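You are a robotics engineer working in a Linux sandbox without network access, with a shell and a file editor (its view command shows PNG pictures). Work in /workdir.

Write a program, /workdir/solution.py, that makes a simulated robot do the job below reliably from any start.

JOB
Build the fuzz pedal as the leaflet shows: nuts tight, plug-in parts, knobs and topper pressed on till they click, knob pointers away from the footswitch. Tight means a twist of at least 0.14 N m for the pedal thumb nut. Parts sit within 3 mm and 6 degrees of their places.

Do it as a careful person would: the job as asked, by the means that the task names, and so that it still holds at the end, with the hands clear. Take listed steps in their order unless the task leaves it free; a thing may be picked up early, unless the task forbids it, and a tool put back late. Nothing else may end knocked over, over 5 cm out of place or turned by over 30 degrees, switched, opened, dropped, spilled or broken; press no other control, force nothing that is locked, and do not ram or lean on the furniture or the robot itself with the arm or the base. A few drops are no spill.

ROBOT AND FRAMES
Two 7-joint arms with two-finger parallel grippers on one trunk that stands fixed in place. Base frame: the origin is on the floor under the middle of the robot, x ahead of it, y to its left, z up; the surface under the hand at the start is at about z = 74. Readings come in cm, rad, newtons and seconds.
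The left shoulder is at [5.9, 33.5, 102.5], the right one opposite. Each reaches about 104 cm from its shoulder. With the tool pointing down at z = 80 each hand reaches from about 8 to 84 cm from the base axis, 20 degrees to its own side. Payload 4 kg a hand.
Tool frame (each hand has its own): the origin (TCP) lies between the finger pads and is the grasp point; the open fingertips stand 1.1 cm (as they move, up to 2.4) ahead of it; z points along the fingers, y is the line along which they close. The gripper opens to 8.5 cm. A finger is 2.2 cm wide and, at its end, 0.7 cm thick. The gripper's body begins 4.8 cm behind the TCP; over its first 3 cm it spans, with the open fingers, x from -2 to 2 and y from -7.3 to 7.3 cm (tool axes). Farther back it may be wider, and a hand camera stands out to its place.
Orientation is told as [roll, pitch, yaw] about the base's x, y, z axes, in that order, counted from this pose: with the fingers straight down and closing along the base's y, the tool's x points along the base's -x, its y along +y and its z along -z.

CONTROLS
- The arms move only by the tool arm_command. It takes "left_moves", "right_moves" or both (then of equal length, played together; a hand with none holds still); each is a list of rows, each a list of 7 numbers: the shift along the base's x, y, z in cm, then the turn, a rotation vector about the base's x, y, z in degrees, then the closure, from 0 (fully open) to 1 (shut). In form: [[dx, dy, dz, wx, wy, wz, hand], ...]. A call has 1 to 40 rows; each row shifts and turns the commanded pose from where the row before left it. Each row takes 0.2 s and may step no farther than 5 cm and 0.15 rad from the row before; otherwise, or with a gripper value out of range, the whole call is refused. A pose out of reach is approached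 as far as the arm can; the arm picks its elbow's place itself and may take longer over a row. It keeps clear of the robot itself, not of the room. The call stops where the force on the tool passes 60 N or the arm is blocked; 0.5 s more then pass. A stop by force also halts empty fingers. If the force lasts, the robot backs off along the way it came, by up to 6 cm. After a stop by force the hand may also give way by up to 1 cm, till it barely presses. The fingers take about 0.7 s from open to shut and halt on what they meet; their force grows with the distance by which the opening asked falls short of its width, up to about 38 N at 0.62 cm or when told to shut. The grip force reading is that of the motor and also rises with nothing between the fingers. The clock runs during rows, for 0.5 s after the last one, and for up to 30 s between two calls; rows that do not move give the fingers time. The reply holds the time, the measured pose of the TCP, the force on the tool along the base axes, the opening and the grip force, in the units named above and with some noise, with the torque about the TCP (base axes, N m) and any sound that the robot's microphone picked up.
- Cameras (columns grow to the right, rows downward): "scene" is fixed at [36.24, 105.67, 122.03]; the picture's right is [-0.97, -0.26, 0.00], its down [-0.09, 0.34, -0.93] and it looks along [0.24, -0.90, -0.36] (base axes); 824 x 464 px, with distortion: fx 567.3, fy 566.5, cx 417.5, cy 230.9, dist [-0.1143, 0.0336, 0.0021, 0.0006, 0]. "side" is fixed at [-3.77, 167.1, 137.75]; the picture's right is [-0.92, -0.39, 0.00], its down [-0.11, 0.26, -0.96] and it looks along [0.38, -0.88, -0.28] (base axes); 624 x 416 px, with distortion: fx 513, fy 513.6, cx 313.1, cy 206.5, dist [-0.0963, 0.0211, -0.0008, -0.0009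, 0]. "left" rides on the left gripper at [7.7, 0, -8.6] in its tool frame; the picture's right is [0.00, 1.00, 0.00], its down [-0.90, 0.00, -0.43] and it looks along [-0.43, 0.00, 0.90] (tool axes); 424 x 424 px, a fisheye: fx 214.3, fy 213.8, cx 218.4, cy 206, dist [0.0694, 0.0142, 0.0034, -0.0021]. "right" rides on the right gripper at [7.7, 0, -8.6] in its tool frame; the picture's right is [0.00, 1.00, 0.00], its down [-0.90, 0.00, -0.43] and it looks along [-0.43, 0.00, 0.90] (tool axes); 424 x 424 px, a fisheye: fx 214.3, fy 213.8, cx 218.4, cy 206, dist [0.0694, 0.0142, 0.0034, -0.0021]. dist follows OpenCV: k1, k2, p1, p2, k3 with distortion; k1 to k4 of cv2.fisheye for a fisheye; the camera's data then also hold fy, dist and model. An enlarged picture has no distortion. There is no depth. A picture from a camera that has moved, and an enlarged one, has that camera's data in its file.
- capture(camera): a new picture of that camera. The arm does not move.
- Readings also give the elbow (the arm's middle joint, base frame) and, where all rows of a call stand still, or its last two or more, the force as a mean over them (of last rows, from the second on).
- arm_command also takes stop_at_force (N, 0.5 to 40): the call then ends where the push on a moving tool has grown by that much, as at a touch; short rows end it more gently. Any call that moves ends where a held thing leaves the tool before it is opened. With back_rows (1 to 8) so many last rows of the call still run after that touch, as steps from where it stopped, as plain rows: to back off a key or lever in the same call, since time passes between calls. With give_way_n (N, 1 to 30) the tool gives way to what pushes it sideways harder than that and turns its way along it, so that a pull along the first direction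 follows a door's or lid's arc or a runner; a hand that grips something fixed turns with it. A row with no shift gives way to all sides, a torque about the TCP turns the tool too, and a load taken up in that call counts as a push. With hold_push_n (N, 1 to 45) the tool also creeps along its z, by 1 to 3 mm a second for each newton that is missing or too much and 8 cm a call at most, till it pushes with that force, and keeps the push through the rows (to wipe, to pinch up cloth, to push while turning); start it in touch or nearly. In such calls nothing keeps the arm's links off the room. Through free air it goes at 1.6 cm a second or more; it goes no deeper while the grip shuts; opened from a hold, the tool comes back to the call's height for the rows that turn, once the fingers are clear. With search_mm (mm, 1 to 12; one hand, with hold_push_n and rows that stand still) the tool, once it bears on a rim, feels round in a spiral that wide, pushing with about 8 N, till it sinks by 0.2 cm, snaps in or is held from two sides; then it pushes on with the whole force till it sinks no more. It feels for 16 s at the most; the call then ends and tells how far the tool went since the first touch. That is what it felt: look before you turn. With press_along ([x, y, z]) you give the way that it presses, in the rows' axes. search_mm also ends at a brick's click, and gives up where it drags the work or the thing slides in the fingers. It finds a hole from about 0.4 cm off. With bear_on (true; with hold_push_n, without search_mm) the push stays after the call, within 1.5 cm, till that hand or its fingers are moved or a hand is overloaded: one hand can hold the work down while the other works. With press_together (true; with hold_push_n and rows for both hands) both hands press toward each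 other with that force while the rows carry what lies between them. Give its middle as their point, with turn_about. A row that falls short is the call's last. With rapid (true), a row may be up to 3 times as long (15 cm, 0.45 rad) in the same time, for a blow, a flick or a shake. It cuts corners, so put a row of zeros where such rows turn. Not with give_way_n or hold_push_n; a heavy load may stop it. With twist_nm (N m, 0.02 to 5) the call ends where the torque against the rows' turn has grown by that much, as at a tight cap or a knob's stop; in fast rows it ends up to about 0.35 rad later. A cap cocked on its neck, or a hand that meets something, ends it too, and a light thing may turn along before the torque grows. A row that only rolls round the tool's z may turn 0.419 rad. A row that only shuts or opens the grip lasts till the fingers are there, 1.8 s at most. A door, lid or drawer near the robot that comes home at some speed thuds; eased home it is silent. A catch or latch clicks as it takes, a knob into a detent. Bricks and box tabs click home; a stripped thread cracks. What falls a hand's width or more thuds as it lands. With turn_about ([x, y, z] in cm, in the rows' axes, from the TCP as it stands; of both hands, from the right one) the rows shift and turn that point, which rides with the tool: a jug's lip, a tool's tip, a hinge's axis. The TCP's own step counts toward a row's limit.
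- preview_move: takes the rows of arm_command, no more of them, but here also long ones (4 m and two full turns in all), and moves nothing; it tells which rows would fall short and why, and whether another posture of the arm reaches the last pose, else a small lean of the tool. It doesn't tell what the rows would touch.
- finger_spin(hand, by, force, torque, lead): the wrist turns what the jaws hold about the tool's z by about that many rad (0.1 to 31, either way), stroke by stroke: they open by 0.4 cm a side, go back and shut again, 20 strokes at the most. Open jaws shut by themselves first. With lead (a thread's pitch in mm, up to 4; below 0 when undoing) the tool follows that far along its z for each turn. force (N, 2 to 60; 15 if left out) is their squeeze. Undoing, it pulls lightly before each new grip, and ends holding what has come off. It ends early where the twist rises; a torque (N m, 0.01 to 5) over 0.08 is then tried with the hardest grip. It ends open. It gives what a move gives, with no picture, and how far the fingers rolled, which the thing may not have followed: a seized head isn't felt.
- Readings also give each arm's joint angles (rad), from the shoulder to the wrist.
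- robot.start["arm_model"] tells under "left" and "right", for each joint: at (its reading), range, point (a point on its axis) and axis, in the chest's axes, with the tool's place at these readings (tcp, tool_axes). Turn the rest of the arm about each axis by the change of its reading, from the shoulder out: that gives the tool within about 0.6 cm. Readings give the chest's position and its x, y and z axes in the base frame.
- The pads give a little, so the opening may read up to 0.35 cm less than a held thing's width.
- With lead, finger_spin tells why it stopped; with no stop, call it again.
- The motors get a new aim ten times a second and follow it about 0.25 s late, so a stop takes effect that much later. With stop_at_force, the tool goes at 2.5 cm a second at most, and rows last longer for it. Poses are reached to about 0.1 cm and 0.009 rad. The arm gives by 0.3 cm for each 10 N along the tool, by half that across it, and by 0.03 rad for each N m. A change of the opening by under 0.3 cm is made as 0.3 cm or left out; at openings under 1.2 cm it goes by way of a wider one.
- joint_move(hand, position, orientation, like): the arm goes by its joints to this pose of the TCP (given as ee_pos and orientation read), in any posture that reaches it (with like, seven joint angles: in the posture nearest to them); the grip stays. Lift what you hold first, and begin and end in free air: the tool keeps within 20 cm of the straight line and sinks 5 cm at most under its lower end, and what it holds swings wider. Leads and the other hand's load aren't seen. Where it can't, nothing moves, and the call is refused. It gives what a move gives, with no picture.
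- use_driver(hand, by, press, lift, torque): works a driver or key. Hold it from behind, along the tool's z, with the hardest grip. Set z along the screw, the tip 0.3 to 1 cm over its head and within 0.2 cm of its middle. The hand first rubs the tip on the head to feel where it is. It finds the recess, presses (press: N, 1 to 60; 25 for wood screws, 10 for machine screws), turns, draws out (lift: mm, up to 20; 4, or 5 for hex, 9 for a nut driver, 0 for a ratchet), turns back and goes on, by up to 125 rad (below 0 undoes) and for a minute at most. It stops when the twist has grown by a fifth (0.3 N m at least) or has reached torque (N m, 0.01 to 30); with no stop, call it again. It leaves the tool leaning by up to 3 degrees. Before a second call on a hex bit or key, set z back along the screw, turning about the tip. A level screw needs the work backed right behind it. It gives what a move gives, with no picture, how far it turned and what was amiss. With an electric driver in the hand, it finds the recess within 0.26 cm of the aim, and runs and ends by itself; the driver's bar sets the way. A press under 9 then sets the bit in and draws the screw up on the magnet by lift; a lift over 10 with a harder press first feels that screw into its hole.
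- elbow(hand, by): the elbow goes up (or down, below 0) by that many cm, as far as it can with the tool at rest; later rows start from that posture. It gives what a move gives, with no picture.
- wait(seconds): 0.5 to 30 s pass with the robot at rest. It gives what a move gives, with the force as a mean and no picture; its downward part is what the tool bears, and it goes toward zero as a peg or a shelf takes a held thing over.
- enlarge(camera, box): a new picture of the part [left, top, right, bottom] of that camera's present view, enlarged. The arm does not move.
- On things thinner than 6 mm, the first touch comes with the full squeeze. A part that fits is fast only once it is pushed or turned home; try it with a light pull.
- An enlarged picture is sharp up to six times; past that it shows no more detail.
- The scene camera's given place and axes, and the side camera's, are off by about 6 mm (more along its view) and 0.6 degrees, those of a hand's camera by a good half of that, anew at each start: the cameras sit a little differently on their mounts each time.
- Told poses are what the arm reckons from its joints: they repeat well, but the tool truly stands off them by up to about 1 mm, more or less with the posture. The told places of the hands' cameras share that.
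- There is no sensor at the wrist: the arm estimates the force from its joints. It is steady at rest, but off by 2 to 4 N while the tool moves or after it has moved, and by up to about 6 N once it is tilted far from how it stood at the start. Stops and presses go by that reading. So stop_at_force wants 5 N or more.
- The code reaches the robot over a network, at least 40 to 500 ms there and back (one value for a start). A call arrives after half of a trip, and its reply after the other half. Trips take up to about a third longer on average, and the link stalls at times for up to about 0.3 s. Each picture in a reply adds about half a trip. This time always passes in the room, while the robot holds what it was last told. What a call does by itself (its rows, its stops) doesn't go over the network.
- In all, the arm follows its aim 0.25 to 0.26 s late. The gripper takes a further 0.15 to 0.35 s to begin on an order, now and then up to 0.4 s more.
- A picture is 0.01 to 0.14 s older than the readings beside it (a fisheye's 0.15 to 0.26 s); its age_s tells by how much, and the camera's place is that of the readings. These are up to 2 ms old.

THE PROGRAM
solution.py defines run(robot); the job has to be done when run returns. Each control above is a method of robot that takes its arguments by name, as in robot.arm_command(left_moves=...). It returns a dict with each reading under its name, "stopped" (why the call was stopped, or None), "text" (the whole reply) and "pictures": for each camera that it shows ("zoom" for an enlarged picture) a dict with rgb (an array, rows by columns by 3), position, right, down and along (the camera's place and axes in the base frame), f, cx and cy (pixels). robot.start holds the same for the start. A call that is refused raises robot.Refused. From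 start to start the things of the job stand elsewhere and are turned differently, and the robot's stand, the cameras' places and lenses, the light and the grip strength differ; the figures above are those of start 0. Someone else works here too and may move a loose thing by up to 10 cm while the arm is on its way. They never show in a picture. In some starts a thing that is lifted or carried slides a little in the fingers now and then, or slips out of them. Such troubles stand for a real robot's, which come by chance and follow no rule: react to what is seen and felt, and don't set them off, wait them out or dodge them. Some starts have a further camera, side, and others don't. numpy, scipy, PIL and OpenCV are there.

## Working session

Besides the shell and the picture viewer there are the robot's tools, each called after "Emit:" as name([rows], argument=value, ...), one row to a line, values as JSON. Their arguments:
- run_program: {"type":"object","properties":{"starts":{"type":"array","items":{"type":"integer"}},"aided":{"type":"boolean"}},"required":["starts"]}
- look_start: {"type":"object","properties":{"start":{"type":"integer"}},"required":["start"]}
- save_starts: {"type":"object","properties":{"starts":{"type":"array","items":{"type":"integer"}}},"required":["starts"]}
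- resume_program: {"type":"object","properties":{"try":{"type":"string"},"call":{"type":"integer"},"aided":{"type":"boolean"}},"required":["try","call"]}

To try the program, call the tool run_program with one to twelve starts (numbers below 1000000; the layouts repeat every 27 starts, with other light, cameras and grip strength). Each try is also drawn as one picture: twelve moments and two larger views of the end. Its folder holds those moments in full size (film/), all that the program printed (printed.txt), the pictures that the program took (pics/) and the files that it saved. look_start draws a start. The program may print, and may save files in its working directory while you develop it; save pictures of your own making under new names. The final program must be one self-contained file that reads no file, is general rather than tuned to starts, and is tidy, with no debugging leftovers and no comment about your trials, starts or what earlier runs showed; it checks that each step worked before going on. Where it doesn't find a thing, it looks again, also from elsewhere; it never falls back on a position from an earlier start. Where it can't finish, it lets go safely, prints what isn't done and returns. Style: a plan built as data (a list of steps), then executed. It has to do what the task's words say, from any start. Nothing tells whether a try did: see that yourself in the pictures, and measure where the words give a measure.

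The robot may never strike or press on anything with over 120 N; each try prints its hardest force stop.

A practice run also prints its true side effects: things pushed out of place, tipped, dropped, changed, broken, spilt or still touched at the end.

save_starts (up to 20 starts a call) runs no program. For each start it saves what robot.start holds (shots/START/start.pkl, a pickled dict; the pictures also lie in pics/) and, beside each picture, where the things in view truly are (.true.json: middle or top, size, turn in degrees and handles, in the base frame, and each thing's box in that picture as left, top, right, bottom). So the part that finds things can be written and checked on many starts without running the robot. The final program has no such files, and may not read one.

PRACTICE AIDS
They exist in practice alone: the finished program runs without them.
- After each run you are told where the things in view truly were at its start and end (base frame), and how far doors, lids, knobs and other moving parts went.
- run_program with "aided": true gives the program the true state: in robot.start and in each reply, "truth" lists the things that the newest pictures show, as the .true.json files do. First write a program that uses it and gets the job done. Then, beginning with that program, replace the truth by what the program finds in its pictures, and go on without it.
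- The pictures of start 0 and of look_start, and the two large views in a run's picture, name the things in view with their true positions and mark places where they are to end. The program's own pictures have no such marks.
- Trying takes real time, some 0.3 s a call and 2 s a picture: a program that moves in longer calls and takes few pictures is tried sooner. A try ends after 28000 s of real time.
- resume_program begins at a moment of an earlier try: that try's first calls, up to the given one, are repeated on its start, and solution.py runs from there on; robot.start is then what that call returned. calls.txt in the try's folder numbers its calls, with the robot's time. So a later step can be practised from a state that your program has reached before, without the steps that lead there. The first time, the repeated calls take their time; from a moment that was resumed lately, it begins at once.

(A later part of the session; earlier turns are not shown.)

```bash
cd /workdir && cat src/p30_hands.py
```

```text
# ---------------------------------------------------------------------------- arms and cameras

TOOL_DOWN = np.diag([-1.0, 1.0, -1.0])
MOUNT = pose([7.69, 0, -8.59], np.stack([Y, unit([-0.9027, 0, -0.4303]), unit([-0.4303, 0, 0.9027])], 1))
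UPPER_ARM, FOREARM, WRIST_TO_TCP = 42.1, 31.4, 31.0
FULL_STRETCH = 72.6
CARRY_LEVEL = 88.0
EASY_POSTURE = [0, 0.3, 0, 1.8, 0, 1.0, 0]


class Trouble(Exception):
    """A step did not go as it should."""


class OutOfReach(Trouble):
    """An arm cannot get where it would have to be."""


class Rig:
    """The robot and its latest readings."""

    def __init__(self, robot):
        self.robot, self.readings, self.sounds = robot, dict(robot.start), ""
        self.hands = [Hand(self, "left"), Hand(self, "right")]

    def call(self, control, **arguments):
        try:
            reply = getattr(self.robot, control)(**arguments)
        except self.robot.Refused as refusal:
            raise Trouble(f"{control} was refused: {refusal}") from None
        self.readings.update(reply)
        self.sounds += reply["text"].partition("heard:")[2].partition("\n")[0]
        return reply

    def heard(self, *sounds):
        return any(sound in self.sounds for sound in sounds)


class Hand:
    def __init__(self, rig, name):
        self.rig, self.name = rig, name
        self.side = 1 if name == "left" else -1
        self.shoulder = np.add(rig.readings["arm_model"][name]["point"][1], rig.readings["chest position"])
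        self.lens = rig.readings["pictures"][name]
        self.mount, self.aim, self.closure, self.load = MOUNT, self.pose, 0.0, None
        self.home = pose(self.shoulder + [40, 12 * self.side, -2], tool_axes(0, 10 * DEG))

    def reading(self, what):
        return np.array(self.rig.readings[f"{self.name}_{what}"], float)

    @property
    def pose(self):
        return pose(self.reading("ee_pos"), Rotation.from_euler("xyz", self.reading("orientation")).as_matrix() @ TOOL_DOWN)

    @property
    def opening(self):
        return float(self.reading("opening"))

    @property
    def burdened(self):
        return self.load is not None and self.load.kind in PLATES

    @property
    def wound_up(self):
        """Whether the elbow has swung far out or the wrist has come round the other way."""
        joints = self.reading("joint angles")
        return abs(joints[2]) > 1.7 or joints[5] < -0.8 or abs(joints[6]) > 2.9

    # The arm, taken with its elbow up.

    def forearm(self, position, pointing):
        """The forearm's axes (up, across, along) and the distance from shoulder to wrist."""
        span = position - WRIST_TO_TCP * pointing - self.shoulder
        stretch, out = np.linalg.norm(span), unit(span)
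        dip = np.arccos(np.clip((FOREARM ** 2 + stretch ** 2 - UPPER_ARM ** 2) / (2 * FOREARM * stretch), -1, 1))
        up = unit(Z - out[2] * out)
        along, up = np.cos(dip) * out - np.sin(dip) * up, np.sin(dip) * out + np.cos(dip) * up
        return np.stack([up, np.cross(along, up), along], 1), stretch

    def untwisted(self, position, pointing):
        axes = self.forearm(position, pointing)[0]
        return rot(turn_between(axes[:, 2], pointing)) @ axes

    def twist(self, T):
        """The tool's roll against the forearm: 0 with the camera on top."""
        return yaw_of(self.untwisted(T[:3, 3], T[:3, 2]).T @ T[:3, 0])

    def strain(self, T):
        """How near a pose is to the ends of the arm's range: 0 when easy, infinite when beyond."""
        axes, stretch = self.forearm(T[:3, 3], T[:3, 2])
        up, across, along = T[:3, 2] @ axes
        bend, twist = np.arccos(np.clip(along, -1, 1)), self.twist(T)
        last_joint = twist + np.arctan(across / (-up + 1e-9)) * min(1, bend / 0.5)
        excess = np.array([(stretch - 69) / (FULL_STRETCH - 69), (38 - stretch) / 8, (bend - 1.7) / 0.25,
                           (max(abs(twist), abs(last_joint)) - 2.0) / 0.75])
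        if excess.max() > 1:
            return np.inf
        return float((np.maximum(excess, 0) ** 2).sum() + max(0, 1 - bend / 0.3) * 0.5)

    def sweep(self, start, end, twist):
        """Poses from start to end, one a row, that never roll the wrist past its stop."""
        swing, target = turn_between(start[:3, 2], end[:3, 2]), self.twist(end)

        def between(s):
            position = start[:3, 3] + s * (end[:3, 3] - start[:3, 3])
            axes = self.untwisted(position, rot(s * swing) @ start[:3, 2])
            return pose(position, axes @ rot((twist + s * (target - twist)) * Z))

        count = max(1, int(np.ceil(max(gap(start, end) / 4.5, np.linalg.norm(swing) / 0.14))))
        while True:
            poses = [start] + [between((k + 1) / count) for k in range(count)]
            worst = max(swivel(a, b) for a, b in zip(poses, poses[1:])) / 0.145
            if worst <= 1:
                return poses[1:]
            count = max(count + 1, int(count * worst))

    def present_twist(self):
        joints = self.reading("joint angles")
        felt, twist = self.side * (joints[4] + joints[6]), self.twist(self.aim)
        return twist + 2 * np.pi * round((felt - twist) / (2 * np.pi))

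    def overhead(self, T):
        """The pose at carrying height above T, drawn in toward the shoulder if the arm is too short."""
        T = shifted(T, max(0.0, CARRY_LEVEL + 2 * self.burdened - T[2, 3]) * Z)
        while self.forearm(T[:3, 3], T[:3, 2])[1] > FULL_STRETCH:
            T = shifted(T, 0.3 * unit(flat(self.shoulder + WRIST_TO_TCP * T[:3, 2] - T[:3, 3])))
        return T

    # Commands.

    def follow(self, poses, rest=0, **options):
        """Sends the tool through the poses and tells why it was stopped, if it was."""
        poses = list(poses) + [poses[-1] if poses else self.aim] * rest
        for first in range(0, len(poses), 40):
            rows, start = [], self.aim
            for before, T in zip([start] + poses[first:], poses[first:first + 40]):
                turn = rotvec(T[:3, :3] @ before[:3, :3].T) / DEG
                rows.append([*map(float, T[:3, 3] - before[:3, 3]), *map(float, turn), self.closure])
            reply = self.rig.call("arm_command", **{f"{self.name}_moves": rows}, **options)
            self.aim, stopped = T, reply["stopped"]
            if "out of reach" in reply["text"]:
                self.aim = self.pose
                raise OutOfReach(f"the {self.name} arm cannot follow")
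            if stopped and "row's line" in stopped or not stopped and "hold_push_n" in options:
                way = unit(options.get("press_along", T[:3, 3] - start[:3, 3]))
                self.aim = shifted(T, way * (way @ (self.pose[:3, 3] - T[:3, 3])))
            elif stopped:
                self.aim = self.pose
            still = rest > 1 and not options and first + 40 >= len(poses)
            if gap(self.aim, self.pose) > (0.35 if still else 1.5) or swivel(self.aim, self.pose) > (0.025 if still else 0.1):
                self.aim = self.pose
            if stopped:
                return stopped
        return None

    def slide(self, T, step=2.5, rest=0, **options):
        """Goes straight to a pose nearby."""
        return self.follow(straight(self.aim, T, step), rest, **options)

    def travel(self, T, rest=3):
        """Goes up to carrying height, across and down to a pose, with the other hand out of the way."""
        for other in self.rig.hands:
            if other is not self and gap(other.aim, other.home) > 1:
                other.go_over(other.home)
        self.go_over(T, rest)

    def go_over(self, T, rest=0):
        with suppress(OutOfReach):
            self.cross_to(T, rest)
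            if not self.wound_up:
                return
        self.unwind()
        self.cross_to(T, rest)

    def unwind(self):
        """Goes home and takes up an easy posture there."""
        with suppress(OutOfReach):
            self.slide(self.overhead(self.aim))
        with suppress(OutOfReach):
            self.follow(self.sweep(self.aim, self.home, self.present_twist()))
        angles = Rotation.from_matrix(self.home[:3, :3] @ TOOL_DOWN).as_euler("xyz")
        self.rig.call("joint_move", hand=self.name, position=self.home[:3, 3].tolist(), orientation=angles.tolist(), like=EASY_POSTURE)
        self.aim = self.pose

    def cross_to(self, T, rest):
        start, end = self.overhead(self.aim), self.overhead(T)
        poses = straight(start, end, 2.5) if self.burdened else self.sweep(start, end, self.present_twist())
        if gap(self.aim, start) > 0.1:
            poses = straight(self.aim, start, 3.5) + [start] + poses
        if gap(end, T) > 0.1:
            poses = poses + [end] + straight(end, T, 3)
        stopped = self.follow(poses, rest)
        if stopped:
            raise Trouble(f"the {self.name} hand was stopped on its way: {stopped}")

    def drag(self, T):
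        """Draws what the fingers hold over the mat, making up for how far the arm lags behind under the load."""
        if self.slide(T, 0.5, rest=2, stop_at_force=28):
            return
        lag = flat(T[:3, 3] - self.pose[:3, 3])
        if not self.follow([shifted(self.aim, share * lag) for share in (0.3, 0.6, 1, 1, 1, 1, 0.5, 0, 0)]):
            self.aim = T

    def viewpoint(self, target, eye):
        """A tool pose that has the camera at eye, or as near it as the arm gets, and shows the target."""
        azimuth = yaw_of(eye - self.shoulder)
        for back in np.arange(0, 40, 1.5):
            place = eye - back * heading(azimuth)
            for tilt in np.array([15, 20, 25, 30, 35, 40]) * DEG:
                axes = tool_axes(azimuth, tilt)
                T = pose(place - axes @ self.mount[:3, 3], axes)
                if self.strain(T) < 0.7 and angle(target - place, T[:3, 2]) < 46 * DEG:
                    return T
        raise OutOfReach(f"the {self.name} hand cannot look at {np.round(target, 1)}")

    def set_opening(self, width, now=True):
        self.closure = float(np.clip(1 - width / FULL_OPENING, 0, 1))
        if now:
            self.follow([self.aim])

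    def calibrate(self):
        """Finds how the camera really sits on its mount from where it sees the finger pads."""
        toward = unit(MOUNT[:3, 3])
        for shift in (0 * X, -12 * X, 10 * X - 12 * self.side * Y):
            self.go_over(shifted(self.home, shift))
            views = []
            for width in (1.8, FULL_OPENING):
                self.set_opening(width)
                self.follow([], 2)
                tip, half = tip_of(self.opening), self.opening / 2 + 1
                view = self.look(at(self.pose, list(itertools.product((-1.1, 1.1), (-half, half), (tip, tip - 3.8)))), 0.5)
                view.camera, view.screens = MOUNT, []
                views.append(view)
            pads = [pad_marks(view.opening) for view in views]
            depths = [pose(d * toward) for d in np.arange(-1.4, 1.4, 0.08)]
            start = scan(views, pads, depths, lattice(1.1, 0, 0.04) @ rot(turn_between(Z, toward)).T, 0.05)[0][1]
            fits = [fit(views, pads, shifted(start, d * Z), 0.12, (0.5, 0.5, 0.5, 0.012, 0.012, 0.012), np.eye(4))
                    for d in np.arange(-0.6, 0.61, 0.15)]
            result = max(fits, key=lambda each: each.score)
            if result.score > 0.7:
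                self.mount = inv(result.pose) @ MOUNT
                return
        raise Trouble(f"the {self.name} camera does not show the finger pads clearly")

    def look(self, points, margin=0.0):
        """An enlarged picture of the given places."""
        tool = self.pose
        camera = tool @ self.mount
        p = at(inv(camera), np.atleast_2d(points))
        p = np.concatenate([p + margin * d for d in (X, -X, Y, -Y)])
        off_axis = np.maximum(np.hypot(p[:, 0], p[:, 1]), 1e-6)
        theta = np.arctan2(off_axis, p[:, 2])
        bent = theta * np.polyval([*self.lens["dist"][::-1], 1], theta ** 2)
        uv = p[:, :2] * (self.lens["f"] * bent / off_axis)[:, None] + [self.lens["cx"], self.lens["cy"]]
        size = len(self.lens["rgb"])
        half = np.clip(np.ptp(uv, axis=0).max() / 2, size / 12, size / 2.6)
        middle = np.clip((uv.min(0) + uv.max(0)) / 2, half, size - half)
        box = [round(float(v)) for v in (*(middle - half), *(middle + half))]
        picture = self.rig.call("enlarge", camera=self.name, box=box)["pictures"]["zoom"]
        return View(picture, camera, tool, self.opening)


def straight(start, end, step):
    shift, turn = end[:3, 3] - start[:3, 3], rotvec(end[:3, :3] @ start[:3, :3].T)
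    count = max(1, int(np.ceil(max(np.linalg.norm(shift) / step, np.linalg.norm(turn) / 0.1))))
    return [pose(start[:3, 3] + s * shift, rot(s * turn) @ start[:3, :3]) for s in np.arange(1, count + 1) / count]


def tool_axes(azimuth, tilt):
    """The tool leaning by tilt, its fingers pointing along azimuth, the camera on top."""
    return rot((azimuth + np.pi) * Z) @ rot(tilt * Y) @ TOOL_DOWN
```

```bash
cd /workdir && cat src/p40_bench.py
```

```text
# ---------------------------------------------------------------------------- what is where

TABLE_GUESS = 74.0
NEAR_TILES = [(59, 42), (80, 42), (80, 21), (59, 21), (59, 0), (80, 0), (59, -42), (80, -42), (80, -21), (59, -21)]
WIDER_SEARCH = [([], 0.5), ([(98, -35)], 0.5), ([], 0.2), ([(80, -60), (59, -60), (98, 35), (80, 60), (59, 60)], 0.2), ([], 0.1)]
LIKELY, SURE = 0.48, 0.57


@dataclass(eq=False)
class Thing:
    """A part or fixture. aligned is false while a knob's pointer or the module's pins have not been seen."""
    kind: Kind
    pose: np.ndarray
    aligned: bool = True
    score: float = 1.0

    @property
    def sure(self):
        return self.score > SURE

    @property
    def place(self):
        return self.pose[:3, 3]


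@dataclass(eq=False)
class Spot:
    """A place in a survey picture that may hold a small part, with the share of each colour there."""
    strength: float
    place: np.ndarray
    eye: np.ndarray
    colours: dict
    doubtful: bool

    def promise(self, kinds):
        share = max(sum(self.colours[colour] for colour in kind.colours) if kind.colours else 1 for kind in kinds)
        return self.strength * min(1, 0.4 + 4 * share)


class Bench:
    """Keeps track of the parts, the pedal and whatever else is in the way, and looks for them."""

    def __init__(self, rig):
        self.rig = rig
        self.mat = Thing(MAT, pose([0, 0, TABLE_GUESS + MAT_THICKNESS]))
        self.pedal, self.built, self.astray = None, [(BASE, np.eye(4))], False
        self.loose, self.fixtures, self.tiles, self.examined = [], [], [], []
        self.ready, self.familiar, self.clutter = {}, [], np.zeros(EXTENT, np.float32)

    @property
    def in_pedal(self):
        return [] if self.pedal is None else [Thing(kind, self.pedal @ seat) for kind, seat in self.built]

    @property
    def things(self):
        return self.loose + self.fixtures + self.in_pedal

    @property
    def table(self):
        return self.mat.place[2] - MAT_THICKNESS

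    def floor(self, place):
        """About how high a small part lies at a place: on the topmost plate there, else on the mat or the table."""
        levels = [self.table + 0.8]
        for thing in self.things:
            if thing.kind in SLABS and (abs(at(inv(thing.pose), place)[:2]) < PLATES[thing.kind][0]).all():
                levels.append(thing.place[2] + SLABS[thing.kind])
        return max(levels)

    def heights(self, things):
        """A map of how high the given things, the mat and the clutter stand on the bench."""
        chart = np.full(EXTENT, self.table, np.float32)
        solids = [at(thing.pose, corners) for thing in things + [self.mat]
                  for corners in thing.kind.shape.corners + PRONGS.get(thing.kind, [])]
        for corners in sorted(solids, key=lambda points: points[:, 2].max()):
            paint(chart, corners, float(corners[:, 2].max()))
        return np.maximum(chart, self.clutter + np.float32(self.table))

    # Pictures.

    def nearer_hand(self, place):
        return min(self.rig.hands, key=lambda hand: np.linalg.norm(hand.shoulder - place))

    def picture(self, hand, points, margin, ignore=()):
        """An enlarged picture of some places that knows which things stand before them."""
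        view, points = hand.look(points, margin), np.atleast_2d(points)
        probes = points if len(points) > 1 else points + lattice(margin, 0, margin / 3)
        if hand.load:
            view.screens.append((hand.load.kind.shape, view.tool @ hand.load.held))
        for thing in self.things:
            back = inv(thing.pose)
            if thing not in ignore and thing.kind not in ignore and thing.kind is not RESTS:
                if thing.kind.shape.hides(at(back, probes), at(back, view.eye), 0).any():
                    view.screens.append((thing.kind.shape, thing.pose))
        return view

    def pictures(self, hand, points, margin, eyes, ignore=()):
        """Pictures from several sides; the eyes are counted outward, leftward and upward from the places."""
        middle = np.atleast_2d(points).mean(0)
        outward = rot(yaw_of(middle - hand.shoulder) * Z)
        views = []
        for eye in eyes:
            hand.travel(hand.viewpoint(middle, middle + outward @ eye))
            views.append(self.picture(hand, points, margin, ignore))
        return views

    # The whole bench.

    def photograph(self, middles):
        for middle in middles:
            place = np.array([*middle, self.mat.place[2] + 0.2])
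            hand = self.rig.hands[0 if middle[1] >= 0 else 1]
            hand.travel(hand.viewpoint(place, place + [-2, 0, 32]))
            self.tiles.append(Tile(hand.look(place + lattice(12.5, 0, 12.5)), middle, place[2]))

    def survey(self):
        """Looks over the bench and finds the mat, the pedal and the big parts."""
        self.tiles, self.examined = [], []
        self.photograph(NEAR_TILES)
        masks, first = colour_masks(mosaic(self.tiles)[0]), self.pedal is None
        if first:
            self.mat.pose, self.fixtures = find_mat(self.tiles, masks, self.mat.place[2]).pose, []
        about_mat = paint(np.zeros(EXTENT, np.uint8), at(self.mat.pose, lattice(1, 0, 1) * [19, 50, 0]), 1) > 0
        *covered, topmost = (kind for kind, _ in self.built if kind in PLATES)
        self.loose = [thing for thing in self.loose if thing.kind not in PLATES]
        for kind in PLATES:
            if kind not in covered and (first or kind is not HOLDER):
                T = self.find_big(kind, masks[kind.colours[0]] & about_mat, PLATES[BASE if kind is topmost else kind][1])
                if T is not None and kind is topmost:
                    self.pedal, self.astray = level(T) if first else nearest_alike(kind, level(T), self.pedal), False
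                elif T is not None:
                    (self.fixtures if kind is HOLDER else self.loose).append(Thing(kind, T))
                    self.ready.setdefault(kind, shifted(T, 0.15 * Z))
                    if first and kind in (BOARD, FACE):
                        self.fixtures.append(Thing(RESTS, level(shifted(T, (self.mat.place[2] - T[2, 3]) * Z))))
        if self.astray or self.pedal is None:
            raise Trouble("the pedal is not to be seen")

    def find_big(self, kind, mask, height):
        """The pose of a big part of the mask's colour, or None; it is looked at closely unless it lies as usual."""
        cover, T = best_patch(mask, PLATES[kind][0], np.arange(-90, 90, 5) * DEG, kind is FRAME)
        T = shifted(T, (self.mat.place[2] + height) * Z)
        found = find_plate([tile.view for tile in self.tiles], kind, T)
        if found.score < 0.55 and cover > 0.2 and kind not in (BASE, HOLDER):
            middle = np.array([*T[:2, 3], self.mat.place[2] + 2])
            views = self.pictures(self.nearer_hand(middle), middle, 13, [(-3, 8, 30), (-3, -8, 30), (5, 0, 30)], list(PLATES))
            found = max(found, find_tipped_plate(views, kind, T, middle), key=lambda result: result.score)
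        return found.pose if found.score > 0.4 else None

    def strangers(self):
        """The map of what is neither mat nor table nor a known thing."""
        rgb, source = mosaic(self.tiles)
        masks = colour_masks(rgb)
        strange = (source >= 0) & ~(masks["wood"] | masks["gold"])
        for number, tile in enumerate(self.tiles):
            strange[tile.window] &= ~(tile.cover(self.things, 0.6) & (source[tile.window] == number))
        strange = paint(strange.astype(np.uint8), at(self.mat.pose, lattice(1, 0, 1) * [16.5, 38.5, 0]), 0)
        strange[:cells(self.mat.place - (MAT_HALF[0] + 2) * X)[0]] = 0
        return strange

    def map_clutter(self):
        """Takes whatever is strange to rise steeply from its rim."""
        strange = cv2.morphologyEx(self.strangers(), cv2.MORPH_OPEN, disc(0.15))
        strange = ndimage.binary_fill_holes(cv2.morphologyEx(strange, cv2.MORPH_CLOSE, disc(0.5))).astype(np.uint8)
        depth = cv2.distanceTransform(strange, cv2.DIST_L2, 3) * CELL
        self.clutter = np.where(strange, 0.8 + 2.5 * depth, 0).astype(np.float32)

    def spots(self, on_plates):
        """Places that may hold a small part; familiar ones, and those on other things or off the table, count for less."""
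        known = [fittings(t) if on_plates and t.kind in SLABS else t for t in self.things if t.kind is not RESTS or not on_plates]
        strange = ndimage.binary_fill_holes(cv2.dilate(self.strangers(), disc(0.4)))
        pieces, _ = ndimage.label(strange)
        long = np.array([False] + [max(s.stop - s.start for s in box) * CELL > 7 for box in ndimage.find_objects(pieces)])[pieces]
        broad = long & (cv2.morphologyEx(strange.astype(np.uint8), cv2.MORPH_OPEN, disc(2.6)) > 0)
        found = []
        for tile in self.tiles:
            for strength, place in tile.spots(known):
                beyond = np.linalg.norm(place - tile.middle) - min(np.linalg.norm(place - t.middle) for t in self.tiles)
                on_mat = at(inv(self.mat.pose), place)[:2]
                corner, off_table = np.linalg.norm(abs(on_mat) - MAT_HALF) < 1.3, on_mat[0] < -MAT_HALF[0] - 4.5
                doubt = 4 if broad[cells(place)] or off_table else 1.6 if corner or long[cells(place)] else 1
                if any(np.linalg.norm(place - other) < 0.7 for other in self.familiar):
                    doubt = max(doubt, 3)
                around = colour_masks(tile.view.sample(tile.view.pixels(place + lattice(0.6, 0, 0.1)), tile.view.rgb))
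                found.append(Spot(strength / doubt / (1 + beyond / 15), place, tile.view.eye,
                                  {colour: mask.mean() for colour, mask in around.items()}, doubt > 1))
        return found

    # Small parts.

    def examine(self, place, kinds=SMALL_KINDS, hand=None, height=None, doubt=0.0):
        """Looks closely at a place from three sides and notes the small part that lies there, if any."""
        place = np.array([*place[:2], height or self.floor(place) + 0.5])
        eyes = [(-3, 7, 21), (-3, -7, 21), (6, 0, 21)]
        views = self.pictures(hand or self.nearer_hand(place), place, 2.8, eyes, ignore=SMALL_KINDS)
        fits = recognise(views, place, kinds)
        if not fits or fits[0][1].score - doubt < LIKELY or not self.has_room(*fits[0]):
            return None
        kind, result = fits[0]
        thing = Thing(kind, self.at_rest(views, kind, result.pose), score=result.score - doubt)
        if kind is MODULE:
            thing.aligned = hint_share(views, kind, thing.pose) > 0.55
        if kind in KNOBS:
            turn = pointer_of(views, thing.pose)
            thing.aligned = turn is not None and thing.pose[2, 2] > 0.95
            thing.pose = thing.pose @ pose(axes=rot((turn or 0) * Z))
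        self.loose = [t for t in self.loose if t.kind in PLATES or gap(t.pose, thing.pose) > 0.9] + [thing]
        return thing

    def has_room(self, kind, result):
        """Whether a loose part can be as fitted: not sunk into a plate, nor afloat, nor where a part is built in."""
        T, points = result.pose, at(result.pose, kind.hull)
        afloat = (points[:, 2] - self.heights(self.things)[cells(points)]).min() > 0.6 and result.score < 0.7
        sunk = T[2, 3] < self.floor(T[:3, 3]) - 0.5
        return not afloat and not sunk and all(t.kind in PLATES or gap(t.pose, T) > 0.9 for t in self.in_pedal)

    def at_rest(self, views, kind, T):
        """Sets a fitted part square on the mat or the table if it is nearly so."""
        upward = T[2, :3]
        axis = int(abs(upward).argmax())
        ideal = np.sign(upward[axis]) * np.eye(3)[axis]
        if kind.round and abs(upward[2]) < 0.7:
            ideal = unit(flat(upward))
        if angle(upward, ideal) > (8 if kind.round else 5) * DEG:
            return T
        square = T @ pose(axes=rot(turn_between(ideal, upward)))
        lowest = at(square, kind.shape.skin)[:, 2].min()
        supports = [z for z in (self.table, self.table + MAT_THICKNESS, self.floor(T[:3, 3])) if abs(z - lowest) < 0.3]
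        square = shifted(square, (supports[0] - lowest if supports else 0) * Z)
        return fit(views, kind.shape, square, 0.1, (0.3, 0.3, 0.001, 0.0001, 0.0001, 0.1)).pose

    def lacking(self, wanted, kinds=SMALL_KINDS, surely=False):
        found = [thing.kind for thing in self.loose if thing.sure or not surely]
        return [kind for kind in kinds if wanted.count(kind) > found.count(kind)]

    def search(self, wanted, least, on_plates):
        """Examines the spots of at least the given promise till no wanted small part is lacking."""
        spots, misses = self.spots(on_plates), 0
        while (lacking := self.lacking(wanted, surely=True)) and spots and misses < 8:
            spot = max(spots, key=lambda each: each.promise(lacking))
            if spot.promise(lacking) < least:
                break
            spots.remove(spot)
            explained = any(t.kind.shape.hides(at(inv(t.pose), [spot.place]), at(inv(t.pose), spot.eye), 0.4)[0]
                            for t in self.loose if t.kind not in PLATES)
            if not explained and all(np.linalg.norm(spot.place - other) > 1.5 for other in self.examined):
                found = None
                with suppress(OutOfReach):
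                    found = self.examine(spot.place, doubt=0.06 * spot.doubtful)
                if not found or np.linalg.norm(flat(found.place - spot.place)) > 0.5:
                    self.examined.append(spot.place)
                misses += not (found and found.sure)
        return not lacking

    def take_stock(self, wanted):
        """Finds the parts that are wanted, looking farther out if need be."""
        begun = self.pedal is not None
        self.survey()
        for middles, least in WIDER_SEARCH:
            self.photograph(middles)
            if self.search(wanted, least, on_plates=begun):
                break
        for thing in [thing for thing in self.loose if not thing.sure]:
            if sum(t.kind is thing.kind and t.score > thing.score for t in self.loose) >= wanted.count(thing.kind):
                self.loose.remove(thing)
        if not self.familiar and not self.lacking(wanted):
            self.familiar = [spot.place for spot in self.spots(on_plates=True)]
        self.map_clutter()


def fittings(thing):
    """What stands on a plate, and the plate's rim and holes."""
    (x, y), top = PLATES[thing.kind][0], SLABS[thing.kind]
    solids = [solid for solid in thing.kind.shape.solid if solid.skin(99)[:, 2].max() > top + 0.01]
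    solids += [Cone(mark.radius, top - 0.1, top, mark.middle[:2]) for mark in thing.kind.shape.drawn if isinstance(mark, Ring)]
    solids += [Box((a * x, a * (x - 0.1)), (b * y, b * (y - 0.1)), (top - 0.1, top)) for a in (-1, 1) for b in (-1, 1)]
    return Thing(Kind("fittings", Shape(bulk=solids), ()), thing.pose)


def nearest_alike(kind, T, reference):
    """Of the poses in which a part looks the same as in T, the one turned least from the reference."""
    alike = [T] + [T @ pose(axes=rot(np.pi * axis)) for axis in kind.same]
    if kind.round and kind not in KNOBS:
        alike = [pose(A[:3, 3], rot(turn_between(reference[:3, 2], A[:3, 2])) @ reference[:3, :3]) for A in alike]
    return max(alike, key=lambda A: np.trace(A[:3, :3].T @ reference[:3, :3]))
```

```bash
cd /workdir && cat src/p50_grasps.py src/p60_handler.py
```

```text
# ---------------------------------------------------------------------------- how to hold a part

AZIMUTHS = np.arange(24) * 15 * DEG
TILTS = np.arange(-55, 56, 5) * DEG
STEEPEST = 58 * DEG
CLEARANCE = 0.08
HOVER = 4.0

# A transistor that stands on its head is set down at such a slope that it topples onto its side.
TOPPLING = 0.5

# Where the middle of a grip may lie on the pad: across it, and inward from its tip.
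ON_PAD = np.array(list(itertools.product(np.arange(-6, 7) * 0.15, np.arange(-4, 8) * 0.15)))


@dataclass(eq=False)
class Grip:
    """A way to pinch a part, in its own axes: the patch is where the pads may touch, around the middle."""
    middle: np.ndarray
    jaw: np.ndarray
    width: float
    patch: np.ndarray
    size: float
    cost: float = 0.0
    rough: bool = False


def flat_grip(middle, jaw, width, first, second, cost=0.0):
    """A grip on two flat faces that reach as far as the vectors first and second."""
    steps = np.linspace(-0.9, 0.9, 9)
    patch = np.array([a * first + b * second for a in steps for b in steps])
    size = 2.4 * np.sqrt(np.linalg.norm(first) * np.linalg.norm(second))
    return Grip(np.array(middle, float), jaw, width, patch, size, cost)


def grips(kind, T):
    """The ways to pinch a part that lies in the pose T."""
    if kind.round:
        width, low, high = BARRELS[kind]
        line, upward = np.linspace(low - high, high - low, 21)[:, None] / 2 * Z, T[2, :3]
        if abs(upward[2]) > 0.995:
            jaws = [unit(flat(heading(azimuth) @ T[:3, :3])) for azimuth in AZIMUTHS[:12]]
        else:
            jaws = [rot(roll * DEG * Z) @ unit(np.cross(Z, upward)) for roll in (0, -15, 15, -30, 30)]
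        found = [Grip((low + high) / 2 * Z, jaw, width, line, high - low) for jaw in jaws]
        ends = kind.hull[:, 2]
        return found + [flat_grip((ends.max() + ends.min()) / 2 * Z, Z, np.ptp(ends), 0.3 * width * X, 0.3 * width * Y, 1.0)]
    if kind is MODULE:
        return [flat_grip(0 * Z, Y, 2.2, 0.6 * X, 0.65 * Z), flat_grip(0 * Z, X, 1.2, 1.1 * Y, 0.65 * Z),
                flat_grip(-0.25 * Z, Z, 1.8, 0.8 * Y, 0.2 * X, 1.0)]
    if kind is BATTERY:
        return [flat_grip(0 * Z, Y, 4.8, 1.3 * X, 0.85 * Z), flat_grip(0 * Z, X, 2.6, 1.3 * Y, 0.85 * Z),
                flat_grip(0 * Z, Z, 1.7, 1.3 * Y, 1.3 * X)]
    if kind is BOARD:
        return [flat_grip((*FOOTSWITCH, BOARD_TOP + 0.9), Y, 1.8, 0.9 * X, 0.9 * Z)]
    if kind is FRAME:
        return [flat_grip((x, y, 3.2), Y, 0.25, 1.0 * X, 0.8 * Z, abs(x) / 8) for x in (-4, -3, 0, 3, 4) for y in (-6.375, 6.375)]
    return [flat_grip((0.5, 0, FACE_TOP + 2.05), rot(roll * DEG * Y) @ X, 0.7, 0.9 * Y, rot(roll * DEG * Y) @ (0.8 * Z), abs(roll) / 40)
            for roll in (0, -10, 10, -20, 20, -30, 30)]


def rough_grips(kind, T):
    """Level pinches from all sides, for a part that is hemmed in; it turns as the fingers shut."""
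    found, points = [], kind.hull
    for azimuth in AZIMUTHS[:12]:
        jaw, across = heading(azimuth) @ T[:3, :3], heading(azimuth + np.pi / 2) @ T[:3, :3]
        middle = jaw * ((points @ jaw).max() + (points @ jaw).min()) / 2
        found.append(flat_grip(middle, jaw, np.ptp(points @ jaw), 0.4 * across, 0.4 * T[2, :3], 3.0))
        found[-1].rough = True
    return found


def pad_places(width):
    return np.stack([ON_PAD[:, 0], 0 * ON_PAD[:, 0], tip_of(width) - ON_PAD[:, 1]], 1)


def looseness(grip, held_axes):
    """For each place on the pad, a cost for how little of the grip's patch the pad covers."""
    patch = grip.patch @ held_axes.T
    inside = np.minimum(PAD_HALF - 0.05 - abs(patch[:, 0] + ON_PAD[:, :1]), ON_PAD[:, 1:] - patch[:, 2])
    shares = np.array([(inside > 0).mean(1), np.clip(inside / 0.3, 0, 1).mean(1)])
    touched, covered = grip.size * (shares if np.ptp(grip.patch[:, :2]) == 0 else np.sqrt(shares))
    cost = 8 * np.maximum(0, 1 - covered / min(grip.size, 2.4)) ** 2 + 0.5 * ON_PAD[:, 0] ** 2 + grip.cost
    return np.where(touched > 0.42, cost, np.inf)


@cache
def gripper_points(width, opening, shut_too):
    """Points on the fingers as they shut from opening to width, and points on the rest of the gripper."""
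    boxes, reach = gripper_boxes(opening), tip_of(width) - tip_of(opening)
    tips = [boxes[k].skin(0.3) + reach * Z for k in (7, 8, 12, 13)] + [gripper_boxes(width)[k].skin(0.3) for k in (7, 12) if shut_too]
    rest = [box.skin(1.1 if box.ends[0, 2] > -14 else 2.5) for k, box in enumerate(boxes) if k not in (7, 8, 12, 13)]
    return np.concatenate(tips), np.concatenate(rest)


@dataclass
class Move:
    """A part's way from one pose to another in one grasp; held is its pose in the tool's frame."""
    cost: float
    hand: Hand
    grip: Grip
    held: np.ndarray
    opening: float
    target: np.ndarray


class Planner:
    """Chooses the hand, the grasp and, if one grasp will not do, a place to set the part down in between."""

    def __init__(self, bench, thing, obstacles=None):
        self.bench, self.thing, self.kind = bench, thing, thing.kind
        if obstacles is None:
            obstacles = [t for t in bench.things if t is not thing] + (self.bulk_of(thing) if self.kind in PLATES else [])
        self.chart = bench.heights(obstacles)
        self.charts = [cv2.dilate(self.chart, disc(margin)).ravel() for margin in (0.1, 0.3, 0.8)]
        self.sites = {}

    @staticmethod
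    def bulk_of(thing):
        """A big part as an obstacle to the fingers that take it; they may reach under the face plate's handle."""
        solids = [s for s in thing.kind.shape.solid if thing.kind is not FACE or not isinstance(s, Box) or s.ends[0, 2] < FACE_TOP]
        return [Thing(Kind("bulk", Shape(bulk=solids), ()), thing.pose)]

    def room(self, points, axes, origins, chart):
        """For each origin of the tool, how far the lowest of the points stays over a chart."""
        points = points @ axes.T
        points = points[points[:, 2] < self.bench.table + 14 - origins[:, 2].min()]
        if not len(points):
            return np.full(len(origins), 9.0)
        index = (np.round(points[:, :2] / CELL).astype(np.int32) @ [EXTENT[1], 1])[:, None] + np.ravel_multi_index(cells(origins), EXTENT)
        return (points[:, 2:].astype(np.float32) - chart.take(index, mode="clip")).min(0) + origins[:, 2]

    def site(self, middle, axes, width, opening):
        """For each hand and place on the pad, the cost of having the tool there with the given axes."""
        key = (np.round(middle, 1).tobytes(), np.round(axes * 50).astype(int).tobytes(), width, opening)
        if key not in self.sites:
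            self.sites[key] = None
            tool = pose(middle - axes @ [0, 0, tip_of(width)], axes)
            strains = np.array([max(hand.strain(shifted(tool, z * Z)) for z in (0, HOVER)) for hand in self.bench.rig.hands])
            if strains.min() < np.inf:
                origins = middle - pad_places(width) @ axes.T
                tips, rest = gripper_points(width, opening, self.kind not in PLATES)
                tight, wide = (self.room(tips, axes, origins, chart) for chart in self.charts[:2])
                body = np.repeat(self.room(rest, axes, origins[1::3], self.charts[2]), 3)
                cost = 1.5 * (wide < CLEARANCE) + 4 * np.maximum(0, 0.2 - tight) + np.maximum(0, 1.2 - body)
                cost = np.where((tight > CLEARANCE) & (body > 0.3), cost + (angle(axes[:, 2], -Z) / STEEPEST) ** 2, np.inf)
                if cost.min() < np.inf:
                    self.sites[key] = 1.5 * strains[:, None] + cost
        return self.sites[key]

    def picks(self, T, ways=None):
        """The grasps of the part in the pose T: grip, the part's axes in the tool, opening, costs."""
        found = []
        for grip in ways or grips(self.kind, T):
            for sign, tilt in itertools.product((1, -1), TILTS):
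                jaw = sign * T[:3, :3] @ grip.jaw
                ahead = unit(jaw[2] * jaw - Z)
                axes = np.stack([np.cross(jaw, ahead), jaw, ahead], 1) @ rot(-tilt * Y)
                if abs(jaw[2]) > 0.55 or -axes[2, 2] < np.cos(STEEPEST):
                    continue
                for spare, worry in ((1.0, 0.0), (0.6, 1.0)):
                    opening = max(grip.width + spare, 1.25)
                    costs = self.site(at(T, grip.middle), axes, grip.width, opening)
                    if costs is not None:
                        costs = costs + looseness(grip, axes.T @ T[:3, :3]) + worry + 3 * abs(jaw[2]) * (self.kind is not FACE)
                        if costs.min() < np.inf:
                            found.append((grip, axes.T @ T[:3, :3], opening, costs))
        return sorted(found, key=lambda pick: pick[3].min())

    def transfer(self, picks, targets, leaning=None):
        """The cheapest move that takes one of the picks to one of the target poses, or None.

        leaning gives the cost of the tool's axes at the target.
        """
        best, turns = None, np.array([T[:3, :3] for T in targets])
        for grip, held_axes, opening, pick_costs in picks:
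            if best and pick_costs.min() >= best.cost:
                break
            tools = turns @ held_axes.T
            for k in np.flatnonzero((-tools[:, 2, 2] > np.cos(STEEPEST)) & (abs(tools[:, 2, 1]) < 0.55)):
                extra = leaning(tools[k]) if leaning else 0.0
                if extra + pick_costs.min() >= (best.cost if best else np.inf):
                    continue
                costs = self.site(at(targets[k], grip.middle), tools[k], grip.width, max(grip.width + 0.6, 1.25))
                if costs is not None:
                    costs = costs + pick_costs + extra
                    hand, place = np.unravel_index(costs.argmin(), costs.shape)
                    if costs.min() < (best.cost if best else np.inf):
                        held = pose(pad_places(grip.width)[place] - held_axes @ grip.middle, held_axes)
                        best = Move(float(costs.min()), self.bench.rig.hands[hand], grip, held, opening, targets[k])
        return best

    def free_spots(self, keep_out=None):
        """For each hand, the handiest place on the mat with room around it."""
        blocked = abs(self.chart - self.bench.mat.place[2]) > 0.1
        room = cv2.distanceTransform((~blocked).astype(np.uint8), cv2.DIST_L2, 3) * CELL
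        if keep_out is not None:
            room[keep_out] = 0
        places = np.argwhere(room[::5, ::5] > self.kind.shape.radius + 1.2) * 5
        points = np.column_stack([places * CELL + CORNER, np.full(len(places), self.bench.mat.place[2])])
        spots = []
        for hand in self.bench.rig.hands if len(places) else []:
            distance = np.linalg.norm(flat(hand.shoulder) - points * [1, 1, 0], axis=1)
            worth = np.minimum(room[tuple(places.T)], 5.5) - 0.2 * abs(distance - 54) - 0.01 * np.linalg.norm(points - self.thing.place, axis=1)
            spots.append(points[worth.argmax()])
        return spots

    def resting(self, spot, upward):
        """The poses, one for each azimuth, of the part on a spot with the given direction of its own upward."""
        axes = rot(turn_between(upward, Z))
        height = 0.15 - (self.kind.shape.skin @ axes.T)[:, 2].min()
        return [pose(spot + height * Z, rot(azimuth * Z) @ axes) for azimuth in AZIMUTHS]

    def sides(self, picks):
        """The directions in the part that may point up when it is set down."""
        if not self.kind.round:
            return [X, -X] if self.kind is MODULE else [Z, -Z]
        across = [unit(flat(self.thing.pose[2, :3]))] * bool(abs(self.thing.pose[2, 2]) < 0.95)
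        for grip, held_axes, _, _ in picks:
            side = -unit(flat(held_axes[2]))
            if abs(grip.jaw[2]) < 0.5 and abs(held_axes[2, 2]) < 0.77 and len(across) < 3 and all(side @ other < 0.8 for other in across):
                across.append(side)
        if self.kind is TRANSISTOR:
            return across + [unit(side - TOPPLING * Z) for side in across if self.thing.pose[2, 2] < -0.7]
        return [Z] + [-Z] * bool(self.kind.same) + across

    def route(self, seats, leaning, keep_out=None):
        """The next move toward one of the seats, and whether it ends there."""
        picks = self.picks(self.thing.pose)
        direct = self.transfer(picks, seats, leaning) if self.thing.aligned and seats else None
        if direct and direct.cost < 7 or self.kind in PLATES:
            return direct, True
        best, best_cost, spots = direct, direct.cost if direct else np.inf, self.free_spots(keep_out)
        for spot in spots:
            for upward in self.sides(picks):
                for T in self.resting(spot, upward):
                    move = self.transfer(picks, [T])
                    if move and 3 + 0.6 * move.cost < best_cost:
                        cost = 2 + 0.6 * move.cost + self.onward(T, spot, seats, leaning)
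                        if cost < best_cost:
                            best, best_cost = move, cost
        if best is None:
            picks = self.picks(self.thing.pose, rough_grips(self.kind, self.thing.pose))
            places = [T for spot in spots for T in self.resting(spot, self.thing.pose[2, :3])]
            return self.transfer(picks, places) if places else None, False
        return best, best is direct

    def onward(self, T, spot, seats, leaning):
        """Roughly what it costs to get the part from a pose between moves to its seat."""
        T = shifted(T, -0.15 * Z)
        upright = self.kind.round and abs(T[2, 2]) > 0.99
        if not seats or upright and (self.kind not in KNOBS or not self.thing.aligned):
            return 1.0 if upright else 3.0
        picks = self.picks(T, None if upright else grips(self.kind, T)[:1 if self.kind.round else 2])
        move = self.transfer(picks, seats, leaning) if self.kind not in KNOBS or upright else None
        if move or upright:
            return move.cost if move else np.inf
        if self.kind in PRONGS:
            return 15.0
        move = self.transfer(picks, self.resting(spot, Z))
        return 4 + 0.6 * move.cost if move else np.inf


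def seat_poses(kind, T):
    """The poses in which a part counts as being in the pose T."""
    alike = [T] + [T @ pose(axes=rot(np.pi * axis)) for axis in kind.same]
    if kind.round and kind not in KNOBS:
        alike = [pose(A[:3, 3], rot(azimuth * Z) @ np.diag([1, 1, 1] if A[2, 2] > 0 else [1, -1, -1])) for A in alike for azimuth in AZIMUTHS]
    return alike


def in_good_view(axes):
    """The cost of the tool's axes at a seat: the camera should look down on it."""
    return 2 * max(0.0, 0.25 - axes[2, 0]) + 10 * max(0.0, -0.2 - axes[2, 0])


def straight_down(axes):
    return 0.0 if -axes[2, 2] > 0.9995 else np.inf


# ---------------------------------------------------------------------------- handling parts

TOUCH = 6.0
DOWNWARD = [0, 0, -1]

# How a part may sit otherwise than it was taken: nearly as it was, shifted, or turned about the jaws' line too.
AS_TAKEN, SHIFTED, TURNED = (0.05, 0.02, 0.05, 0.002, 0.002, 0.002), (0.2, 0.05, 0.2, 0.002, 0.002, 0.002), (0.2, 0.05, 0.2, 0.02, 0.1, 0.02)
SAGGED = (1, 1, 1, 0.1, 0.1, 0.1)


@dataclass
class Load:
    """A part between the fingers: held is its pose in the tool's frame, origin where it was taken from."""
    kind: Kind
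    grip: Grip
    held: np.ndarray
    origin: np.ndarray


def way_in(tool):
    """The direction from which the fingers come to a pose: upward, but square to the jaws."""
    jaw = tool[:3, 1]
    return unit(Z - jaw[2] * jaw)


def centred(held, grip):
    """A part's pose in the tool once the pads have squared it up between them."""
    jaw = held[:3, :3] @ grip.jaw
    held = turned(held, turn_between(jaw, np.sign(jaw[1]) * Y), at(held, grip.middle))
    return shifted(held, -at(held, grip.middle)[1] * Y)


def better(usual, other, margin):
    """The other fit if it beats the usual one by the margin."""
    return other if other.score > usual.score + margin else usual


def pinches(hand, grip):
    return (0.5 if grip.rough else grip.width - min(0.45, 0.6 * grip.width)) < hand.opening < grip.width + 0.25


class Handler:
    """Picks parts up and sets them down."""

    def __init__(self, rig):
        self.rig, self.bench = rig, Bench(rig)
        self.last_seen = None

    def descend(self, hand, T, force=TOUCH):
        """Goes gently to a pose below and tells how far short of it the tool ends."""
        hand.slide(T, 0.5, stop_at_force=force)
        return float(hand.pose[2, 3] - T[2, 3])

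    def sink(self, hand, T):
        """Goes gently straight down to the height of a pose."""
        return self.descend(hand, shifted(hand.aim, (T[2, 3] - hand.aim[2, 3]) * Z))

    def steady(self, hand, T, within=0.05, tries=3):
        """Comes down to a pose nearby, and does so again, allowing for the miss, till it is met well."""
        aim = T
        for _ in range(tries):
            hand.follow(straight(hand.aim, shifted(aim, 0.8 * Z), 1.5) + [shifted(aim, z * Z) for z in (0.8, 0.4, 0)], rest=2)
            miss = T[:3, 3] - hand.pose[:3, 3]
            if np.linalg.norm(flat(miss)) < within and abs(miss[2]) < 0.2:
                break
            aim = shifted(pose(hand.aim[:3, 3], T[:3, :3]), 0.8 * miss)

    def confirm(self, hand, thing):
        """Checks that a part still lies where it was, and touches up its pose.

        Seen at a flat angle, it takes a second picture from higher up to tell how far off it is.
        """
        shape, big = thing.kind.shape, thing.kind in PLATES
        views = [self.bench.picture(hand, at(thing.pose, shape.skin) if big else thing.place, 1.0 + shape.radius * (not big), [thing])]
        if not big and unit(views[0].eye - thing.place)[2] < 0.72:
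            hand.slide(shifted(hand.aim, 6 * Z), rest=3)
            views.append(self.bench.picture(hand, thing.place, 1.0 + shape.radius, [thing]))
        slack = (1, 1, 0.5, 0.05, 0.05, 0.1) if big else (0.3, 0.3, 0.3 if views[1:] else 0.01, 0.005, 0.005, 0.1)
        result = refit(views, shape, thing.pose, (0.25, 0.5, 0.8) if big else (0.15, 0.3, 0.5), slack)
        if result.points > 15:
            if result.score < (0.38 if big else 0.25) or colour_share(views, thing.kind, result.pose) < 0.15 * (not big):
                raise Trouble(f"the {thing.kind.name} is no longer where it was")
            thing.pose = nearest_alike(thing.kind, result.pose, thing.pose)

    def hover(self, T, move):
        """Brings the opened hand over a part in the pose T."""
        tool = T @ inv(move.held)
        move.hand.set_opening(move.opening, now=False)
        move.hand.travel(shifted(tool, HOVER * way_in(tool)))

    def take_hold(self, thing, move):
        hand, tool = move.hand, thing.pose @ inv(move.held)
        self.steady(hand, shifted(tool, 2.2 * way_in(tool)), 0.09, 2)
        if self.descend(hand, shifted(hand.aim, -2.2 * way_in(tool))) > 0.3:
            raise Trouble(f"the fingers met something on their way to the {thing.kind.name}")
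        hand.set_opening(0)
        if not pinches(hand, move.grip):
            raise Trouble(f"the fingers did not get the {thing.kind.name}")

    def pick_up(self, thing, move):
        hand = move.hand
        self.hover(thing.pose, move)
        self.bench.loose.remove(thing)
        self.last_seen = thing.place
        self.confirm(hand, thing)
        self.take_hold(thing, move)
        hand.load = Load(thing.kind, move.grip, centred(inv(hand.pose) @ thing.pose, move.grip), thing.pose)
        stopped = hand.slide(shifted(hand.aim, 2.5 * Z), 0.9)
        if stopped or not pinches(hand, move.grip):
            raise Trouble(f"the {thing.kind.name} did not come up: {stopped}")

    def look_at_load(self, hand):
        """Finds out from a picture how the part really sits between the fingers."""
        load = hand.load
        shape = load.kind.shape
        view = hand.look(at(hand.pose @ load.held, shape.skin), 0.7)
        view.camera, view.screens = hand.mount, [(gripper_shape(hand.opening), np.eye(4))]
        if hand.burdened:
            slack, margin = SAGGED, 0.0
            result = refit([view], shape, load.held, (0.25, 0.5, 0.8), slack)
        else:
            slack, margin = TURNED, 0.07 if load.kind is NUT else 0.17
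            fits = [refit([view], shape, load.held, (0.12, 0.25), each) for each in (AS_TAKEN, SHIFTED, TURNED)]
            result = better(better(fits[0], fits[1], 0.08), fits[2], margin)
        if result.score < 0.55:
            turns = np.arange(-30, 31, 3) * DEG / (3 if hand.burdened else 1)
            poses = [turned(load.held, a * Y, at(load.held, load.grip.middle)) for a in turns]
            start = scan([view], shape, poses, lattice(0.8, 0, 0.06)[:, [0, 2, 1]], 0.08)[0][1]
            result = better(result, refit([view], shape, start, (0.1, 0.3), slack), margin * (result.score > 0.35))
        if result.score < 0.35:
            raise Trouble(f"the {load.kind.name} is not to be seen between the fingers")
        load.held = nearest_alike(load.kind, result.pose, load.held)
        turn = pointer_of([view], load.held) if load.kind in KNOBS else None
        if turn is not None:
            load.held = load.held @ pose(axes=rot(turn * Z))

    def let_go(self, hand):
        """Opens the fingers a little and lifts them clear."""
        hand.set_opening(min(max(hand.opening + 0.75, 1.25), FULL_OPENING))
        hand.load = None
        hand.slide(shifted(hand.aim, 2.5 * way_in(hand.aim)), 0.9)

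    def set_down(self, hand, T):
        """Lays the held part down in the pose T and looks how it has come to rest."""
        kind = hand.load.kind
        hand.travel(shifted(T @ inv(hand.load.held), HOVER * Z))
        with suppress(Trouble):
            self.look_at_load(hand)
        tool = nearest_alike(kind, T, hand.pose @ hand.load.held) @ inv(hand.load.held)
        hand.slide(shifted(tool, 1.5 * Z))
        self.descend(hand, shifted(tool, -0.2 * Z))
        self.let_go(hand)
        self.last_seen = T[:3, 3]
        thing = Thing(kind, T) if kind in PLATES else self.bench.examine(T[:3, 3], [kind], hand)
        if thing is None:
            raise Trouble(f"the {kind.name} did not stay where it was set down")
        if kind in PLATES:
            self.bench.loose.append(thing)
        thing.score = 1.0
        return thing

    def free_hands(self):
        """After a trouble: puts back what is still held, and lifts the hands."""
        for hand in self.rig.hands:
            with suppress(Trouble):
                if hand.load and pinches(hand, hand.load.grip):
                    self.set_down(hand, shifted(hand.load.origin, 0.15 * Z))
            if hand.load:
                self.last_seen = (hand.pose @ hand.load.held)[:3, 3]
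            if hand.load or hand.closure > 0.9:
                self.let_go(hand)
```

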